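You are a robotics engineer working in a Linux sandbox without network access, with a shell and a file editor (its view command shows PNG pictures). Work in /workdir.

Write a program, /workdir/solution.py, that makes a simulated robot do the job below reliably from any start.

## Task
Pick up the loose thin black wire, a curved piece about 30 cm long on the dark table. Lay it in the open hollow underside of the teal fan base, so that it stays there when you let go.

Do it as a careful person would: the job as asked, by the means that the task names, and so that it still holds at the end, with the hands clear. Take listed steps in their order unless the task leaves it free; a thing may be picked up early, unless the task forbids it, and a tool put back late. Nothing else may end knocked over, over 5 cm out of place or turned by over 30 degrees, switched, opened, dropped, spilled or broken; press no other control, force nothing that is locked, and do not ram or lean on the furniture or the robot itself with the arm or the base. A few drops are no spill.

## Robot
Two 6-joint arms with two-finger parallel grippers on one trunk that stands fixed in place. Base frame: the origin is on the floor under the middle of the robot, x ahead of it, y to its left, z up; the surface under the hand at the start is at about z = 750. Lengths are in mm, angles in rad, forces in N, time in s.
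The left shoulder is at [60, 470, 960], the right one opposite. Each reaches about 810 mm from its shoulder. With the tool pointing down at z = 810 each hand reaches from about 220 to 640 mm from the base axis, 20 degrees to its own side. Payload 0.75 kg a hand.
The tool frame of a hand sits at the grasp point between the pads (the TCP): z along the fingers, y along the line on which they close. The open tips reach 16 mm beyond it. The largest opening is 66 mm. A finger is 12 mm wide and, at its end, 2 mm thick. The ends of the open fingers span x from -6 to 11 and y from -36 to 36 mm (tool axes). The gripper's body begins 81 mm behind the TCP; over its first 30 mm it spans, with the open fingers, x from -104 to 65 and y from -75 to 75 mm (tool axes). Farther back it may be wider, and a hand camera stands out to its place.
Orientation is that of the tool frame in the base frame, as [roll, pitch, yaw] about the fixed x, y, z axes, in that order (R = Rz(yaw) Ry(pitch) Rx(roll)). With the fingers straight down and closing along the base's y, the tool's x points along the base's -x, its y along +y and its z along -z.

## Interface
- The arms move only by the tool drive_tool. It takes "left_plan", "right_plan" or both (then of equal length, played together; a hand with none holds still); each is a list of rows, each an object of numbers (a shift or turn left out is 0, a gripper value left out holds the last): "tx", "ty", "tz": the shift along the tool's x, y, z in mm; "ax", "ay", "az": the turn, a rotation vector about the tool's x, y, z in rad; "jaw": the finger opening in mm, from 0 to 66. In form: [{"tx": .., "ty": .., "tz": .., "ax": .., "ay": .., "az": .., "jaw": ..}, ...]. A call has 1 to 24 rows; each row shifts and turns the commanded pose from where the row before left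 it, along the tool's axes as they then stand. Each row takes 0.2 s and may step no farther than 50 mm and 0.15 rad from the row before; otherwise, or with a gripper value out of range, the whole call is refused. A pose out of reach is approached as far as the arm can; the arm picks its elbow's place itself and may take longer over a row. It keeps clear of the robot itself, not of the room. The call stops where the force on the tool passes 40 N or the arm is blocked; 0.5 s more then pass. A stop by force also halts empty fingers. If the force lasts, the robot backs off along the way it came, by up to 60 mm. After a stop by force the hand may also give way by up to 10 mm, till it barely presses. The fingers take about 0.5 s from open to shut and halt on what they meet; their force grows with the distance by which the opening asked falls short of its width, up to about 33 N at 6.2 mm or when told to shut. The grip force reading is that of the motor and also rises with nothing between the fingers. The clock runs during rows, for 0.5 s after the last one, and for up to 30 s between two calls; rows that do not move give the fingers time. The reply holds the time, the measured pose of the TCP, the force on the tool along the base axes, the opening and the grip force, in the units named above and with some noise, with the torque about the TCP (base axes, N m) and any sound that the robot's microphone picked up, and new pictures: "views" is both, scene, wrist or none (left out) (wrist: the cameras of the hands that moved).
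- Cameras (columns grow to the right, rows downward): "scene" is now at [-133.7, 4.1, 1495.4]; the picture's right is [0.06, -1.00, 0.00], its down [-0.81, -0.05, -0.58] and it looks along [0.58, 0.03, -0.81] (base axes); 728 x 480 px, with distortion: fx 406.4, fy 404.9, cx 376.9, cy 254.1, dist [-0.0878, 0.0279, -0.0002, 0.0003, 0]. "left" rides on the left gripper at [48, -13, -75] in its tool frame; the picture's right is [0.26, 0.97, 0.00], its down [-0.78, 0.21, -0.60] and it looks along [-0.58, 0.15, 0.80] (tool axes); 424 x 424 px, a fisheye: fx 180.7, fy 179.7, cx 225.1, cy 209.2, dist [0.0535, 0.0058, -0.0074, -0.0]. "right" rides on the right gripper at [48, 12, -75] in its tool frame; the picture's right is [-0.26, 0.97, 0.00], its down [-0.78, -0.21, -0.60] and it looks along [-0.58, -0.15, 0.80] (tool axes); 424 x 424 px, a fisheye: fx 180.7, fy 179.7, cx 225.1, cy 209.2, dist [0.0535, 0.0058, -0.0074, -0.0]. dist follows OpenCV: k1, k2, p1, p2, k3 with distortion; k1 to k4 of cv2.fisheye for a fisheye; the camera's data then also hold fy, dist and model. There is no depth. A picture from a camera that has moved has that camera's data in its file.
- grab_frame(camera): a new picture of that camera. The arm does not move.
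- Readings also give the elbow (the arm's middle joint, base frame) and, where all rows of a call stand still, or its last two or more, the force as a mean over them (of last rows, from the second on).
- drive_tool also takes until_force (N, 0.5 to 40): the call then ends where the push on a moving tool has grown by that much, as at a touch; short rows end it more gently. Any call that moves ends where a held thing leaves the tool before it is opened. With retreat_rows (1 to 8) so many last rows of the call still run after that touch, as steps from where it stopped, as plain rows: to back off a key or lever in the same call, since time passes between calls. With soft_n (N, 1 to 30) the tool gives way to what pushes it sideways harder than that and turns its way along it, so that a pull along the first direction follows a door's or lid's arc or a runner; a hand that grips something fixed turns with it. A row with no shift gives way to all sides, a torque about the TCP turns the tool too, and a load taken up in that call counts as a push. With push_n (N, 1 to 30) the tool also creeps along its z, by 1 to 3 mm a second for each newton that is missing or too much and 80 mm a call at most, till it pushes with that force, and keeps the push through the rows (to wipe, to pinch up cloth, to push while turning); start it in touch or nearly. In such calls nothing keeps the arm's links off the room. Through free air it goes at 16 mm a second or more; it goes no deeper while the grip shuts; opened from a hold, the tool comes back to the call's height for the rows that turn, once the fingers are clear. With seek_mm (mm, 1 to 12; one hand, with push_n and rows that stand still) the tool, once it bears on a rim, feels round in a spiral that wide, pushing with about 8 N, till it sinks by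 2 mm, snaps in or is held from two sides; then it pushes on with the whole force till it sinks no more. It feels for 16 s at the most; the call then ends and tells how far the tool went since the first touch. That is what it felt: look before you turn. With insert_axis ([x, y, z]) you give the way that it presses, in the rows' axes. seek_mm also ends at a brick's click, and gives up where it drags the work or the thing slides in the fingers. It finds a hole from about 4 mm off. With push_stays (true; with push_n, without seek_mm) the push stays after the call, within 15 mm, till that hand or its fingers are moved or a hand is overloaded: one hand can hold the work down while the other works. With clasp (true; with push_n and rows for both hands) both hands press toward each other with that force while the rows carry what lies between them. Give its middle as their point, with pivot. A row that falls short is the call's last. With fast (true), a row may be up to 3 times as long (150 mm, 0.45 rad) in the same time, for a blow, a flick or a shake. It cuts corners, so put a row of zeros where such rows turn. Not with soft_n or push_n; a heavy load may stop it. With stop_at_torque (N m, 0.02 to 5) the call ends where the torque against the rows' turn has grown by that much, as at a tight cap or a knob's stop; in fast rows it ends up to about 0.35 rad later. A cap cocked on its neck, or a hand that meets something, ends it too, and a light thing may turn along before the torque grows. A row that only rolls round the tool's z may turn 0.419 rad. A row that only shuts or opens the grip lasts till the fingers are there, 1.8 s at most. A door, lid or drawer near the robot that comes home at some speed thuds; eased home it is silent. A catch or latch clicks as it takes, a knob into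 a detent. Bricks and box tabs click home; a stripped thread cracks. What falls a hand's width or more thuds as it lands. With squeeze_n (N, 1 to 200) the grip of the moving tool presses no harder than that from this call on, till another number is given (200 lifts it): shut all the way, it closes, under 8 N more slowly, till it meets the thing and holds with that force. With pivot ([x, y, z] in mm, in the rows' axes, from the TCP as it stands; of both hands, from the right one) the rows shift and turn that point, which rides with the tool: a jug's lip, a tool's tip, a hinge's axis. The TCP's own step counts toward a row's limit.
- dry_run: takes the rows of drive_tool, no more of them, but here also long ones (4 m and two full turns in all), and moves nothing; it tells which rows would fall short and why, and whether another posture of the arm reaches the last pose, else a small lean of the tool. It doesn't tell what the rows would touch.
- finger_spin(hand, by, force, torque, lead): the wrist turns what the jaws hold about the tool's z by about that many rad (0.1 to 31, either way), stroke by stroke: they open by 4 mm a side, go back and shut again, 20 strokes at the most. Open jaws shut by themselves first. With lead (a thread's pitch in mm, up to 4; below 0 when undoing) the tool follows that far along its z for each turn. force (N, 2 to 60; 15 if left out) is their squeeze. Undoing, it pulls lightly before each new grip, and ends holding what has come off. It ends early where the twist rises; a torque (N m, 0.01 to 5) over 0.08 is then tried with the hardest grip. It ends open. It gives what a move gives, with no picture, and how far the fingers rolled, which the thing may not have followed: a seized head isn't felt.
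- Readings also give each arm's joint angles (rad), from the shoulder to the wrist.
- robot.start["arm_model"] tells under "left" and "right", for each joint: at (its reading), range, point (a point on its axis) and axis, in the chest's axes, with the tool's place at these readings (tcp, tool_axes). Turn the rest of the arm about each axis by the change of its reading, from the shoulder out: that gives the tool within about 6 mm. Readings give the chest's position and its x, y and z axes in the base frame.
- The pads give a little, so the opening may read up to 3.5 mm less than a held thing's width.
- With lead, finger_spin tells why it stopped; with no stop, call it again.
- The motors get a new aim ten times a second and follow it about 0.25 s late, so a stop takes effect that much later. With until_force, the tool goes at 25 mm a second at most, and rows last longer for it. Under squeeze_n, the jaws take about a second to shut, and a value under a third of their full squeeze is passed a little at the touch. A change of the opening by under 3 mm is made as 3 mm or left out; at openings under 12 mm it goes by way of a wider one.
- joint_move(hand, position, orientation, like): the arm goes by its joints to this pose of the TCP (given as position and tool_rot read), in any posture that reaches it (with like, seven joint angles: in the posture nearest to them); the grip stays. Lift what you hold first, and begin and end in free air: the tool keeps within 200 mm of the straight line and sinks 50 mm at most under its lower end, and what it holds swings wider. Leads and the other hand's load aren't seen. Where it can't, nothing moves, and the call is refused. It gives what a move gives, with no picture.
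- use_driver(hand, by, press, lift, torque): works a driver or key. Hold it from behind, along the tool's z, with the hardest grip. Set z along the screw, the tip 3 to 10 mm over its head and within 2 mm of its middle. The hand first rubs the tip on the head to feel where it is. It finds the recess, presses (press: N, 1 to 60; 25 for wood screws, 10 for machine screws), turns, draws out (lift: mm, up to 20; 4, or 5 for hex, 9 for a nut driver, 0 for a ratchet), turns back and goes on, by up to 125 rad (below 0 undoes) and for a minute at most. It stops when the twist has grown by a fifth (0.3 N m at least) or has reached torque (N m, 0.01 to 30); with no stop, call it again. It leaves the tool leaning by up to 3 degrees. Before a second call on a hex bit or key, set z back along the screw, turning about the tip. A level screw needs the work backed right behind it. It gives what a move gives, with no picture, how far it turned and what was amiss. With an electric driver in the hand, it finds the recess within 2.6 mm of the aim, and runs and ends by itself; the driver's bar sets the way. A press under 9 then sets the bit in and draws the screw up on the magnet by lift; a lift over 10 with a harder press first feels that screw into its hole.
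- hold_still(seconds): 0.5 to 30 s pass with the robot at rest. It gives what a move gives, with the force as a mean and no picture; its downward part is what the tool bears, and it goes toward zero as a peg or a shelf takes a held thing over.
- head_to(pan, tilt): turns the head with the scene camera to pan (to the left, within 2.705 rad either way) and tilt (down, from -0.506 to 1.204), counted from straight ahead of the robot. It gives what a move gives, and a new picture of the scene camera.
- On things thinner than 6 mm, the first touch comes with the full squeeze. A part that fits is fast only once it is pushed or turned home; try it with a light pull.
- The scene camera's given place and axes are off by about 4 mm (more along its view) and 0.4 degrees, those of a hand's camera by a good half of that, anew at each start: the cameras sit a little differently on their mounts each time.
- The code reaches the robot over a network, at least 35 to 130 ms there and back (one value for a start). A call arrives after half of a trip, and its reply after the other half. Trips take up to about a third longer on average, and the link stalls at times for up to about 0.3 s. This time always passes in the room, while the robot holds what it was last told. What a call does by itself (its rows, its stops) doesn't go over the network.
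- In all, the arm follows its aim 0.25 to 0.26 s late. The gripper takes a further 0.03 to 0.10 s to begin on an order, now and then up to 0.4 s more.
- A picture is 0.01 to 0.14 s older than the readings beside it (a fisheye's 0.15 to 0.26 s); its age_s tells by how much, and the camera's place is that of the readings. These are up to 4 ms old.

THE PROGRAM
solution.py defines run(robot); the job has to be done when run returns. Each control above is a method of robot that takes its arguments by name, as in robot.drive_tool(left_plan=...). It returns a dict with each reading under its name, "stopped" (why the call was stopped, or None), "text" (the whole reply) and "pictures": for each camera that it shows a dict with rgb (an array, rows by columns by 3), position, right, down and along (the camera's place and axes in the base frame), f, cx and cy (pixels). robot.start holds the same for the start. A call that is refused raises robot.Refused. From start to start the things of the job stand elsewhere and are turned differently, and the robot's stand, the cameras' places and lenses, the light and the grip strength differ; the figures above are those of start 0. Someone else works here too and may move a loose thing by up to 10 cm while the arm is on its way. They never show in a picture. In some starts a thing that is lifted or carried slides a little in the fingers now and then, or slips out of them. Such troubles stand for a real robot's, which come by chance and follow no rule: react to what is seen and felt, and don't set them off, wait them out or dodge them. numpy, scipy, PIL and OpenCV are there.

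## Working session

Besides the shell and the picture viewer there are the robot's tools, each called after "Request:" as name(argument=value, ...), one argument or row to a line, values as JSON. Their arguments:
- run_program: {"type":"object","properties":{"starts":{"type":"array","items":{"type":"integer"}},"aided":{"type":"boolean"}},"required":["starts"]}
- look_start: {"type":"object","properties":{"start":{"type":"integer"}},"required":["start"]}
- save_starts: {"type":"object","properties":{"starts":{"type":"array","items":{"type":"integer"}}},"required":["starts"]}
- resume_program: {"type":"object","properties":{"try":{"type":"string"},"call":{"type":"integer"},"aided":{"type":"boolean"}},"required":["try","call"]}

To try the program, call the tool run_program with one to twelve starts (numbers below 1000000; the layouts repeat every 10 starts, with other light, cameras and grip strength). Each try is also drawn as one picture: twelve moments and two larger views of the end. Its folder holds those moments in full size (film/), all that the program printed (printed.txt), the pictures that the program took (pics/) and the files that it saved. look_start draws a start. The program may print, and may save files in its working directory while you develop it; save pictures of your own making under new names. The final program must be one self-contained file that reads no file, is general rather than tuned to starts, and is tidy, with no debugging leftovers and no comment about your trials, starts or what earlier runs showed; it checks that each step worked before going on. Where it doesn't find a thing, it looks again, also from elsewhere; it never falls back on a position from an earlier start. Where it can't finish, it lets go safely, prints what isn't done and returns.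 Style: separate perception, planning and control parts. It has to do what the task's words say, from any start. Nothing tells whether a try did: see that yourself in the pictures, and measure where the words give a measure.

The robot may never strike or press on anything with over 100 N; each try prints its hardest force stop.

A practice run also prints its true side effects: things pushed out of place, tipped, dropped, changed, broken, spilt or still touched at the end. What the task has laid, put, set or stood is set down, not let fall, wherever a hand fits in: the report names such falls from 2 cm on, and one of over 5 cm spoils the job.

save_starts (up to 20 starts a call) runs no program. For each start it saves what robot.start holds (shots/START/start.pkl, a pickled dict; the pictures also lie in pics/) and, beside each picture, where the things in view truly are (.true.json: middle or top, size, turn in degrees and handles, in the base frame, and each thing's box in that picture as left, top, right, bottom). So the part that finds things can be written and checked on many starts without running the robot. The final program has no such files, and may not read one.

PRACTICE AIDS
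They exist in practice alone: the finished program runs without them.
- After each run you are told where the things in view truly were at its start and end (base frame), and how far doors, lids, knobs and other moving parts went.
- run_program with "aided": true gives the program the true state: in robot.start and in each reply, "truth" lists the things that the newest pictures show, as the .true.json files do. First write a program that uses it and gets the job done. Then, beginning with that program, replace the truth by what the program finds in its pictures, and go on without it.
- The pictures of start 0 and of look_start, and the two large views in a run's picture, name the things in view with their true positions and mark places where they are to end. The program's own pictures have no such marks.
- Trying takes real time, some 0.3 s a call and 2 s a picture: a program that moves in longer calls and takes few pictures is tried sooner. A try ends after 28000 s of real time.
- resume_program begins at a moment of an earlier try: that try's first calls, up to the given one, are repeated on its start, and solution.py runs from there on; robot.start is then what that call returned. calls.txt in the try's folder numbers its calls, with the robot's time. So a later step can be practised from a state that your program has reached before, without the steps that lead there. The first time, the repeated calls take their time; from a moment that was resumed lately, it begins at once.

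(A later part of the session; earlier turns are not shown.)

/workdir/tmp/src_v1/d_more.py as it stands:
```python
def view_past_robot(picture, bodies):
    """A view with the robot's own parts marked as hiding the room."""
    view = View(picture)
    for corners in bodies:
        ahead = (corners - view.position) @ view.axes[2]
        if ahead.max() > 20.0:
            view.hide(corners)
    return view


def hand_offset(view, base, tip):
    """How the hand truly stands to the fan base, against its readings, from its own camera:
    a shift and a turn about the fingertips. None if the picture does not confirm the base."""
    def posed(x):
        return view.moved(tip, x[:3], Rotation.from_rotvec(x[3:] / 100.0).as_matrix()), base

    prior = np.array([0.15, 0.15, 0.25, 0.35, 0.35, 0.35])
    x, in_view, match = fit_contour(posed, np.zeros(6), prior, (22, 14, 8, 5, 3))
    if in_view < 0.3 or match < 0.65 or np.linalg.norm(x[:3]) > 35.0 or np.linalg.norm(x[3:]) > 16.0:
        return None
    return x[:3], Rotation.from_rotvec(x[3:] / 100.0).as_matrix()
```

```bash
cd /workdir && ls && wc -l src/*.py && cat src/a_head.py src/b_percept.py
```

```text
__pycache__
pics
runs
shots
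solution.py
src
start0
tmp
  115 src/a_head.py
  203 src/b_percept.py
  225 src/c_wire.py
   23 src/d_more.py
  295 src/e_plan.py
  202 src/f_control.py
  276 src/g_job.py
 1339 total
"""Pick up the loose black wire and lay it in the hollow underside of the teal fan base.

The file has four parts: shapes, perception, planning and control.
Lengths are in mm and angles in rad, in the robot's base frame unless said otherwise.
"""
from collections import namedtuple
from contextlib import suppress
from itertools import combinations, product

import cv2
import numpy as np
from scipy import ndimage, sparse
from scipy.optimize import least_squares
from scipy.sparse import csgraph
from scipy.spatial import cKDTree
from scipy.spatial.transform import Rotation

# ======================================================================================
# Shapes
# ======================================================================================

TABLE_Z = 750.0
WIRE_LENGTH = 330.0
TIP = 16.0                   # how far the fingertips reach beyond the TCP
UP = np.array([0.0, 0.0, 1.0])

# The fan base rests on the end of its neck and on the low wall of its tray. Its own axes:
# X runs down the slope of the tray, Y across it, Z out of the hollow.
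BASE_TILT = np.radians(44.0)
BASE_MIDDLE_Z = TABLE_Z + 35.0
RIM_Z = 87.5
FLOOR_Z = 44.0


def unit(v):
    return v / (np.linalg.norm(v, axis=-1, keepdims=True) + 1e-12)


def outline(half_x, half_y, z, count, x=0.0, squareness=2.0, bulge=0.0):
    """A closed curve at height z: an ellipse, or a rounded rectangle with bulging sides."""
    angle = np.linspace(0.0, 2.0 * np.pi, count, endpoint=False)
    c, s = np.cos(angle), np.sin(angle)
    r = (np.abs(c) ** squareness + np.abs(s) ** squareness) ** (-1.0 / squareness)
    c, s = c * r, s * r
    return np.column_stack([x + half_x * c * (1.0 - bulge * s * s),
                            half_y * s * (1.0 - bulge * c * c), np.full(count, z)])


def grid(xs, ys, zs):
    return np.stack(np.meshgrid(xs, ys, zs, indexing="ij"), -1).reshape(-1, 3).astype(float)


def tray_rings(count):
    """The tray's wall as rings, from the rim down to the floor."""
    return np.array([outline(119, 95, RIM_Z, count, squareness=12, bulge=0.075),
                     outline(114, 87, 71, count, squareness=10, bulge=0.075),
                     outline(107, 78, 55, count, squareness=8, bulge=0.06),
                     outline(92, 61, FLOOR_Z, count, squareness=2.6)])


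def neck_rings(count):
    return np.array([outline(46, 36, 52, count, x=-46), outline(21, 17, -64, count, x=-42),
                     outline(8, 11, -84, count, x=-40)])


RIM = tray_rings(96)[0]
TRAY = np.vstack([RIM, *tray_rings(48)[1:]])
NECK = np.vstack(neck_rings(20))
SWITCH = np.array([[45, 75], [-53, 53], [FLOOR_Z, 71]], float)      # the speed switch in the hollow

# The hand with its fingers nearly shut, as boxes in tool axes. Each comes with the part of the
# usual clearance that it can do without, since the pose is known best at the fingertips.
HAND = [(np.array(box, float), spare) for box, spare in [
    ([[-6, 8], [-8, 8], [0, TIP]], 12.0),
    ([[-10, 12], [-20, 20], [-22, 0]], 8.0),
    ([[-16, 18], [-38, 38], [-81, -22]], 4.0),
    ([[-26, 26], [-75, 75], [-108, -76]], 0.0),      # rail
    ([[-34, 34], [-40, 40], [-108, -81]], 0.0),
    ([[30, 65], [-26, 26], [-92, -68]], 0.0),        # camera
    ([[-106, -30], [-24, 24], [-140, -86]], 0.0),    # bracket
    ([[-32, 32], [-32, 32], [-220, -108]], 0.0)]]    # wrist

# The plate that carries the arms overhangs the table: its front and top, from a shoulder.
PLATE_AHEAD = 121.0
PLATE_BELOW = 127.0
PLATE_ROOM = 64.0            # how far ahead of it an upright hand can reach the table


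def finger_bodies(opening):
    """The corners of the two fingers in tool axes, with a small margin."""
    for side in (-1.0, 1.0):
        inner = opening / 2.0 - 1.5
        yield np.vstack([grid([-6, 9], side * np.array([inner, inner + 6]), [TIP + 1.5]),
                         grid([-17, 19], side * np.array([inner, inner + 39]), [-26, -81])])


class Base(namedtuple("Base", "x y yaw")):
    """Where the fan base lies. Its hollow faces upward and toward yaw."""

    def place(self, points):
        """From the fan base's own axes to the base frame."""
        turn = Rotation.from_euler("yz", [BASE_TILT, self.yaw]).as_matrix()
        return np.asarray(points, float) @ turn.T + [self.x, self.y, BASE_MIDDLE_Z]

    def local(self, points):
        """From the base frame to the fan base's own axes."""
        turn = Rotation.from_euler("yz", [BASE_TILT, self.yaw]).as_matrix()
        return (np.asarray(points, float) - [self.x, self.y, BASE_MIDDLE_Z]) @ turn

    def spot(self, ahead, left, height):
        """The point so far ahead of its middle, to its left, and above the table."""
        c, s = np.cos(self.yaw), np.sin(self.yaw)
        return np.array([self.x + c * ahead - s * left, self.y + s * ahead + c * left, TABLE_Z + height])


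# ======================================================================================
# Perception
# ======================================================================================

class View:
    """One picture with the pose and the lens of its camera."""

    def __init__(self, picture):
        self.rgb = np.asarray(picture["rgb"], np.float32)
        self.position = np.array(picture["position"], float)
        self.axes = np.array([picture["right"], picture["down"], picture["along"]], float)
        self.focal = np.array([picture["f"], picture.get("fy", picture["f"])], float)
        self.centre = np.array([picture["cx"], picture["cy"]], float)
        self.dist = np.concatenate([np.asarray(picture.get("dist", []), float), np.zeros(5)])
        self.fisheye = picture.get("model") == "fisheye"
        self.clear = np.ones(self.rgb.shape[:2], np.uint8)     # 0 where the room is hidden
        if self.fisheye:
            self.clear[:] = 0
            cv2.circle(self.clear, tuple(int(c) for c in self.centre), int(1.13 * self.focal[0]), 1, -1)
        red, green, blue = cv2.split(cv2.GaussianBlur(self.rgb, (0, 0), 0.7))
        cyan = np.minimum(green, blue)
        self.teal = (cyan - red) / (cyan + 20.0)

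    def project(self, points):
        x, y, z = np.moveaxis((np.asarray(points, float) - self.position) @ self.axes.T, -1, 0)
        k = self.dist
        if self.fisheye:
            r = np.hypot(x, y) + 1e-9
            angle = np.minimum(np.arctan2(r, z), 1.7)
            a2 = angle * angle
            scale = angle * (1 + a2 * (k[0] + a2 * (k[1] + a2 * (k[2] + a2 * k[3])))) / r
            u, v = x * scale, y * scale
        else:
            a, b = x / np.maximum(z, 1.0), y / np.maximum(z, 1.0)
            r2 = np.minimum(a * a + b * b, 2.5)
            gain = 1 + r2 * (k[0] + r2 * (k[1] + r2 * k[4]))
            u = a * gain + 2 * k[2] * a * b + k[3] * (r2 + 2 * a * a)
            v = b * gain + k[2] * (r2 + 2 * b * b) + 2 * k[3] * a * b
        return np.stack([u, v], -1) * self.focal + self.centre

    def on_level(self, pixel, z):
        """The point at height z that shows at this pixel."""
        ray = np.append((pixel - self.centre) / self.focal, 1.0) @ self.axes
        guess = self.position + ray * (z - self.position[2]) / min(ray[2], -0.05)
        fit = least_squares(lambda xy: self.project([*xy, z]) - pixel, guess[:2])
        return np.append(fit.x, z)

    @staticmethod
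    def sample(image, pixels):
        return ndimage.map_coordinates(image, [pixels[..., 1], pixels[..., 0]], order=1)

    def shows(self, points):
        return self.sample(self.clear.astype(np.float32), self.project(points)) > 0.99

    def hide(self, corners):
        """Mark what lies behind a convex body as hidden."""
        corners = np.asarray(corners, float)
        share = np.linspace(0.0, 1.0, 5)[:, None, None, None]
        pixels = self.project(share * corners[:, None] + (1 - share) * corners).reshape(-1, 2)
        cv2.fillConvexPoly(self.clear, cv2.convexHull(np.clip(pixels, -4000, 4000).astype(np.int32)), 0)

    def moved(self, pivot, shift, turn):
        """The same picture with the camera turned about pivot and then shifted."""
        other = object.__new__(View)
        other.__dict__.update(self.__dict__)
        other.position = pivot + turn @ (self.position - pivot) + shift
        other.axes = self.axes @ turn.T
        return other


# ---- The fan base --------------------------------------------------------------------

TEAL = 0.25


def base_contour(view, base, spacing=6.0):
    """Points on the fan base's outline as this camera sees it, and their outward normals
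    in the picture. Tray and neck each show as a convex figure."""
    eye = base.local(view.position)
    ahead = unit(np.array([0.0, 0.0, 50.0]) - eye)
    side = unit(np.cross(ahead, [0.3, 1.0, 0.2]))
    frame = np.array([side, np.cross(ahead, side), ahead])

    def flat(points):
        seen = (points - eye) @ frame.T
        return seen[:, :2] / np.maximum(seen[:, 2:], 5.0)

    hulls = [part[cv2.convexHull(flat(part).astype(np.float32) * 1000, returnPoints=False)[:, 0]]
             for part in (TRAY, NECK)]
    points, normals = [], []
    for hull, other in (hulls, hulls[::-1]):
        closed = np.vstack([hull, hull[:1]])
        loop = resample(closed, spacing)[:-1]
        fence = flat(other)
        edges = np.roll(fence, -1, 0) - fence
        offsets = flat(loop)[:, None] - fence
        sides = edges[:, 0] * offsets[..., 1] - edges[:, 1] * offsets[..., 0]
        free = (sides > 0).any(1) & (sides < 0).any(1)
        pixels = view.project(base.place(loop))
        along = unit(np.roll(pixels, -1, 0) - np.roll(pixels, 1, 0))
        normal = np.column_stack([along[:, 1], -along[:, 0]])
        normal *= np.sign(np.sum((pixels - pixels.mean(0)) * normal))
        points.append(loop[free])
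        normals.append(normal[free])
    return np.vstack(points), np.vstack(normals)


def resample(line, spacing):
    """Evenly spaced points along a polyline, both ends included."""
    arc = np.concatenate([[0.0], np.cumsum(np.linalg.norm(np.diff(line, axis=0), axis=1))])
    at = np.linspace(0.0, arc[-1], max(2, int(round(arc[-1] / spacing)) + 1))
    return np.column_stack([np.interp(at, arc, column) for column in line.T])


def fit_contour(posed, start, prior, reaches):
    """Move the fan base's outline onto the teal edges of a picture.

    posed(x) gives the view and the base for the unknowns x, and prior holds the weights that
    keep each of them near zero. Returns x, the share of the outline that is in view, and the
    share of that which lies on an edge."""
    x = np.array(start, float)
    for reach in reaches:
        view, base = posed(x)
        points, normals = base_contour(view, base)
        pixels = view.project(base.place(points))
        steps = np.arange(-reach - 1.5, reach + 1.6, 0.5)
        lines = pixels[:, None] + steps[:, None] * normals[:, None]
        # Teal is weighed by brightness, so that a blurred edge is found at its middle.
        cover = view.sample(np.maximum(view.teal, 0.0) * (view.rgb[..., 1] + 20.0), lines)
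        teal = view.sample(view.teal, lines)
        drop = np.where((teal[:, :-6] > TEAL) & (teal[:, 6:] < 0.75 * teal[:, :-6]),
                        cover[:, :-6] - cover[:, 6:], 0.0)
        edges = lines[np.arange(len(lines)), drop.argmax(1) + 3]
        in_view = view.shows(base.place(points))
        found = in_view & (drop.max(1) > 0) & (view.sample(view.clear.astype(np.float32), edges) > 0.99)
        if found.sum() < 12:
            return x, in_view.mean(), 0.0

        def misfit(trial):
            trial_view, trial_base = posed(trial)
            offsets = trial_view.project(trial_base.place(points[found])) - edges[found]
            return np.concatenate([np.sum(offsets * normals[found], 1), trial * prior])

        fit = least_squares(misfit, x, loss="soft_l1", f_scale=reach / 6.0, max_nfev=8)
        x = fit.x
    tolerance = 2.5 if view.fisheye else 1.2
    return x, in_view.mean(), np.sum(np.abs(fit.fun[:found.sum()]) < tolerance) / in_view.sum()


def track_base(view, base):
    """Refine a guess of the fan base's pose in a picture of the head camera.
    Returns the pose and the share of its outline that the picture confirms."""
    def posed(x):
        return (view.moved(view.position, x[3] * view.axes[2], np.eye(3)),
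                Base(base.x + x[0], base.y + x[1], base.yaw + x[2] / 100.0))

    x, in_view, match = fit_contour(posed, np.zeros(4), np.array([0, 0, 0, 0.3]), (10, 6, 3, 2))
    return posed(x)[1], match if in_view > 0.45 else 0.0


def silhouette(view, base):
    mask = np.zeros(view.clear.shape, np.uint8)
    for part in (TRAY, NECK):
        pixels = np.clip(view.project(base.place(part)), -4000, 4000)
        cv2.fillConvexPoly(mask, cv2.convexHull(np.round(pixels).astype(np.int32)), 1)
    return mask


def find_base(view):
    """The fan base in a picture of the head camera, or None. Other teal things are told
    from it by their outline."""
    labels, count = ndimage.label(ndimage.binary_fill_holes(view.teal > TEAL))
    best, best_match = None, 0.7
    for label in 1 + np.flatnonzero(np.bincount(labels.ravel(), minlength=count + 1)[1:] > 900):
        blob = labels == label
        rows, columns = np.nonzero(blob)
        pixels = np.column_stack([columns, rows]).astype(np.float32)
        anchors = [pixels.mean(0)]
        if len(pixels) > 5000:      # it may be two things that overlap in the picture
            spread = np.linalg.svd(pixels - anchors[0], full_matrices=False)[2][0]
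            half = (pixels - anchors[0]) @ spread > 0
            anchors += [pixels[half].mean(0), pixels[~half].mean(0)]
        for anchor in anchors:
            middle = view.on_level(anchor, BASE_MIDDLE_Z + 40.0)
            guesses = []
            for yaw in np.radians(np.arange(0, 360, 12)):
                guess = Base(middle[0], middle[1], yaw)
                moments = cv2.moments(silhouette(view, guess))
                if moments["m00"] == 0:
                    continue
                shown = np.array([moments["m10"], moments["m01"]]) / moments["m00"]
                guess = Base(*(2 * middle - view.on_level(shown, middle[2]))[:2], yaw)
                mask = silhouette(view, guess) > 0
                guesses.append((np.sum(mask & blob) / np.sum((mask & (view.clear > 0)) | blob), guess))
            for _, guess in sorted(guesses, reverse=True)[:4]:
                base, match = track_base(view, guess)
                if match > best_match:
                    best, best_match = base, match
            if best_match > 0.9:
                return best
    return best
```

```bash
cd /workdir && cat src/c_wire.py src/d_more.py
```

```text
# ---- The wire ------------------------------------------------------------------------

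def line_kernels(count=16, length=3.5):
    """For each direction: a short line segment as a filter, and the unit step across it."""
    rows, columns = np.mgrid[-9:10, -9:10]
    for angle in np.arange(count) * np.pi / count:
        c, s = np.cos(angle), np.sin(angle)
        kernel = np.exp(-0.5 * (((columns * c + rows * s) / length) ** 2
                                + ((rows * c - columns * s) / 0.6) ** 2))
        yield (kernel / kernel.sum()).astype(np.float32), np.array([-s, c])


def shifted(image, step):
    move = np.array([[1, 0, -step[0]], [0, 1, -step[1]]], np.float32)
    return cv2.warpAffine(image, move, image.shape[1::-1], borderMode=cv2.BORDER_REPLICATE)


def dark_ridges(grey, ground, flank=3.0, length=3.5):
    """The crests of thin dark lines that have ground on both sides. Returns for each pixel how
    much darker than its brighter-lit sides it is (as a logarithm; 0 off a crest), and the
    scatter of that figure on bare ground."""
    level = np.log(grey + 5.0)
    ground = ground.astype(np.float32)
    contrast = np.zeros_like(level)
    crest = np.zeros(level.shape, bool)
    for kernel, across in line_kernels(length=length):
        line = cv2.filter2D(level, -1, kernel)
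        sides = shifted(line, flank * across), shifted(line, -flank * across)
        depth = np.minimum(*sides) - line - 0.5 * np.abs(sides[0] - sides[1])
        on_ground = np.minimum(shifted(ground, (flank + 1) * across), shifted(ground, -(flank + 1) * across))
        better = (depth > contrast) & (on_ground > 0.5)
        lowest = (line <= shifted(line, across)) & (line <= shifted(line, -across))
        contrast[better], crest[better] = depth[better], lowest[better]
    bare = ground > 0
    ripple = (line - 0.5 * (sides[0] + sides[1]))[bare]
    noise = 1.48 * np.median(np.abs(ripple)) if bare.any() else 1.0
    return contrast * crest, noise


def without_rules(contrast, weak, length):
    """Wipe out the long straight lines: they are edges and seams of the furniture."""
    crests = cv2.dilate((contrast > 1.5 * weak).astype(np.uint8), np.ones((2, 2), np.uint8))
    rules = cv2.HoughLinesP(crests, 1, np.pi / 720, int(0.8 * length), minLineLength=length, maxLineGap=4)
    contrast = contrast.copy()
    for x0, y0, x1, y1 in [] if rules is None else rules.reshape(-1, 4).tolist():
        cv2.line(contrast, (x0, y0), (x1, y1), 0.0, 5)
    return contrast


def strands(contrast, weak, strong, gap):
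    """Group crest pixels into strands. Yields (pixels, longest path through them, contrast)."""
    labels, count = ndimage.label(contrast > weak, np.ones((3, 3)))
    sizes = np.bincount(labels.ravel(), minlength=count + 1)
    peaks = np.bincount(labels[contrast > strong], minlength=count + 1)
    rows, columns = np.nonzero(((sizes >= 6) & (peaks > 0))[labels] & (labels > 0))
    if len(rows) < 2:
        return
    pixels = np.column_stack([columns, rows]).astype(float)
    pairs = cKDTree(pixels).query_pairs(gap, output_type="ndarray")
    steps = np.linalg.norm(pixels[pairs[:, 0]] - pixels[pairs[:, 1]], axis=1)
    graph = sparse.csr_matrix((steps ** 1.5, pairs.T), shape=(len(pixels),) * 2)
    count, group = csgraph.connected_components(graph, directed=False)
    for members in (np.flatnonzero(group == g) for g in range(count)):
        if len(members) < 10:
            continue
        far = members[csgraph.dijkstra(graph, False, members[0])[members].argmax()]
        distance, before = csgraph.dijkstra(graph, False, far, return_predecessors=True)
        path = [members[distance[members].argmax()]]
        while path[-1] != far:
            path.append(before[path[-1]])
        line = ndimage.gaussian_filter1d(pixels[path], 2.0, axis=0, mode="nearest")
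        yield pixels[members], line, float(np.mean(contrast[rows[members], columns[members]]))


def length_of(line):
    return float(np.linalg.norm(np.diff(line, axis=0), axis=1).sum())


# line: its course from end to end; points: all that is seen of it; worth: how much of its length
# lies on open table, which tells it from the seams and shadows of other things.
Wire = namedtuple("Wire", "line points contrast worth")


def table_ground(rgb, valid):
    """Where a plan view shows the dark table top, and where it is also bare all round."""
    smooth = cv2.medianBlur(rgb.astype(np.uint8), 9).astype(np.float32) + 5.0
    level = np.log(smooth.mean(2))
    warmth = np.log(smooth[..., 0] / smooth[..., 2])
    green = np.log(smooth[..., 1] / np.sqrt(smooth[..., 0] * smooth[..., 2]))
    ground = valid & (np.abs(warmth) < 0.5) & (np.abs(green) < 0.15)
    if ground.sum() < 200:
        return ground, ground
    usual = np.median(level[ground])
    ground &= (level < usual + 0.55) & (level > usual - 0.9)
    glint = np.log(cv2.GaussianBlur(rgb.max(2), (0, 0), 0.8) + 5.0) - np.log(smooth.max(2))
    disc = cv2.getStructuringElement(cv2.MORPH_ELLIPSE, (13, 13))
    uneven = cv2.morphologyEx(level, cv2.MORPH_GRADIENT, disc) > 0.3
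    flaws = valid & (~ground | (glint > 0.1 + 4.5 * np.median(np.abs(glint[ground]))))
    return ground, ~uneven & (cv2.dilate(flaws.astype(np.uint8), disc) == 0)


def heading_out(line):
    """The direction in which a line runs out at its last point."""
    return unit(line[-1] - line[max(len(line) - 6, 0)])


def joined(wires, gap):
    """Join strands that continue one another: a glint hides a short stretch of the wire."""
    wires = list(wires)
    while True:
        links = []
        for (i, first), (j, second) in combinations(enumerate(wires), 2):
            if max(first.contrast, second.contrast) > 2.2 * min(first.contrast, second.contrast):
                continue
            for a, b in product((first.line, first.line[::-1]), (second.line, second.line[::-1])):
                jump = b[-1] - a[-1]
                distance = np.linalg.norm(jump)
                in_line = min(heading_out(a) @ jump, -heading_out(b) @ jump) > 0.85 * distance - 2.0
                if distance < gap and in_line and heading_out(a) @ heading_out(b) < -0.5:
                    links.append((distance, i, j, np.vstack([a, b[::-1]])))
        if not links:
            return wires
        _, i, j, line = min(links, key=lambda link: link[0])
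        second, first = wires.pop(j), wires.pop(i)
        contrast = np.average([first.contrast, second.contrast], weights=[len(first.line), len(second.line)])
        wires.append(Wire(resample(line, 3.0), np.vstack([first.points, second.points]), contrast,
                          first.worth + second.worth))


def wires_on_table(view, low, high, cell):
    """Thin dark strands on the table between two corners, the most wire-like first.
    They are sought in a plan view with this cell size."""
    plan = grid(np.arange(low[0], high[0], cell), [0], [TABLE_Z + 1.0])[None] \
        + grid([0], np.arange(low[1], high[1], cell), [0])[:, None]
    pixels = view.project(plan).astype(np.float32)
    rgb = cv2.remap(view.rgb, pixels, None, cv2.INTER_CUBIC).clip(0, 255)
    valid = cv2.erode(cv2.remap(view.clear, pixels, None, cv2.INTER_NEAREST), np.ones((3, 3))) > 0
    ground, bare = table_ground(rgb, valid)
    contrast, noise = dark_ridges(rgb.mean(2), ground)

    def lift(cells):
        return np.column_stack([np.asarray(low[:2]) + cell * cells, np.full(len(cells), TABLE_Z + 1.0)])

    weak = max(2.2 * noise, 0.03)
    wires = []
    for cells, line, depth in strands(without_rules(contrast * valid, weak, 230.0 / cell), weak, 1.7 * weak, 6.0):
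        line = resample(lift(line), 3.0)
        length = length_of(line)
        bow = np.linalg.svd(line - line.mean(0), compute_uv=False)[1] / np.sqrt(len(line))
        if bow < 0.004 * length or length > 1.4 * WIRE_LENGTH:
            continue        # an edge or a seam of the table
        on_bare = bare[cells[:, 1].astype(int), cells[:, 0].astype(int)].mean()
        bushy = cell * len(cells) > 2.6 * length
        wires.append(Wire(line, lift(cells), depth, length * on_bare * (0.4 if bushy else 1.0)))
    return sorted(joined(wires, 32.0), key=lambda wire: -wire.worth * min(wire.contrast, 0.15))


def likeness(wire):
    """How sure a strand in a hand's picture is to be the wire: seams and scratches are fainter."""
    return min(wire.worth, 150.0) * (min(wire.contrast, 0.16) - 0.05)


def likely_course(view, wires):
    """Where the wire may run on the table: the best strand, the like strands near it, and their
    ends carried on where they pass out of view. None if no strand is like a wire."""
    if not wires or wires[0].worth < 45.0 or wires[0].contrast < 0.07:
        return None
    best = wires[0]
    lines = [wire.line for wire in wires if wire.worth > 30.0 and wire.contrast > 0.65 * best.contrast
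             and cKDTree(best.line).query(wire.line)[0].min() < 130.0]
    missing = np.clip(WIRE_LENGTH - sum(map(length_of, lines)), 0.0, 120.0)
    onward = [end[-1] + np.linspace(0.0, 0.6 * missing, 8)[:, None] * heading_out(end)
              for line in lines for end in (line, line[::-1])
              if not view.shows(end[-1:] + 15.0 * heading_out(end))[0]]
    return np.vstack(lines + onward)


def wire_shift(view, wire, place, reach, cell):
    """How far a view shows the traced wire from where it was taken to lie at this place.
    None if the view does not show that wire there."""
    found = [near.points for near in wires_on_table(view, place - reach - 20.0, place + reach + 20.0, cell)
             if near.contrast > 0.4 * wire.contrast]
    distance = np.linalg.norm(wire.line - place, axis=1)
    expected = wire.line[(distance < reach) & view.shows(wire.line)]
    if not found or len(expected) < 10:
        return None
    found = np.vstack(found)
    tree, shift = cKDTree(found), np.zeros(3)
    distance = np.linalg.norm(expected - place, axis=1)
    for tolerance in (20.0, 14.0, 9.0, 6.0, 6.0):
        gap, index = tree.query(expected + shift)
        weight = (gap < tolerance) / (100.0 + distance ** 2)
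        if not weight.any():
            return None
        shift = np.average(found[index] - expected, axis=0, weights=weight)
    return shift if np.mean(gap < 4.0 + 0.06 * distance) > 0.6 else None


def strand_at_tip(views, pixel):
    """Whether a thin dark strand starts at a fingertip in all of these pictures of the hand's own
    camera. It is told by its mean contrast along the best track away from the tip."""
    half = 56
    column, row = np.round(pixel).astype(int)
    contrast = 0.2
    for view in views:
        grey = view.rgb[row - half:row + half, column - half:column + half].mean(2)
        ridges = np.maximum(*(dark_ridges(grey, np.ones_like(grey), flank)[0] for flank in (3.0, 5.0)))
        contrast = np.minimum(contrast, ndimage.maximum_filter1d(ridges, 4 * len(views) - 2, axis=1))
    rows = contrast[half - 8:half - 44:-1]
    best = np.where(np.abs(np.arange(2 * half) - half) < 14, 0.0, -np.inf)
    for line in rows:
        best = ndimage.maximum_filter1d(best, 3) + line
    return best.max() / len(rows) > 0.085


def wire_in_hollow(view, base):
    """The length of black wire that a hand's picture shows against the fan base's hollow."""
    hollow = np.zeros(view.clear.shape, np.uint8)
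    cv2.fillPoly(hollow, [np.round(view.project(base.place(RIM))).astype(np.int32)], 1)
    ground = (cv2.medianBlur(view.teal, 5) > TEAL) & (hollow > 0) & (view.clear > 0)
    contrast, _ = dark_ridges(view.rgb[..., 1:].mean(2), ground, flank=4.0)
    pixels = sum(len(cells) for cells, line, _ in strands(contrast, 0.18, 0.3, 3.0) if length_of(line) > 12.0)
    return pixels * np.linalg.norm(base.spot(70.0, 0.0, 45.0) - view.position) / view.focal[0]


def view_past(picture, bodies):
    """A view with the robot's own parts marked as hiding the room."""
    view = View(picture)
    for corners in bodies:
        ahead = (corners - view.position) @ view.axes[2]
        if ahead.max() > 20.0:
            view.hide(corners)
    return view


def hand_offset(view, base, tip):
    """How the hand truly stands to the fan base, against its readings, from its own camera:
    a shift and a turn about the fingertips. None if the picture does not confirm the base."""
    def posed(x):
        return view.moved(tip, x[:3], Rotation.from_rotvec(x[3:] / 100.0).as_matrix()), base

    prior = np.array([0.15, 0.15, 0.25, 0.35, 0.35, 0.35])
    x, in_view, match = fit_contour(posed, np.zeros(6), prior, (22, 14, 8, 5, 3))
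    if in_view < 0.3 or match < 0.65 or np.linalg.norm(x[:3]) > 35.0 or np.linalg.norm(x[3:]) > 16.0:
        return None
    return x[:3], Rotation.from_rotvec(x[3:] / 100.0).as_matrix()
```

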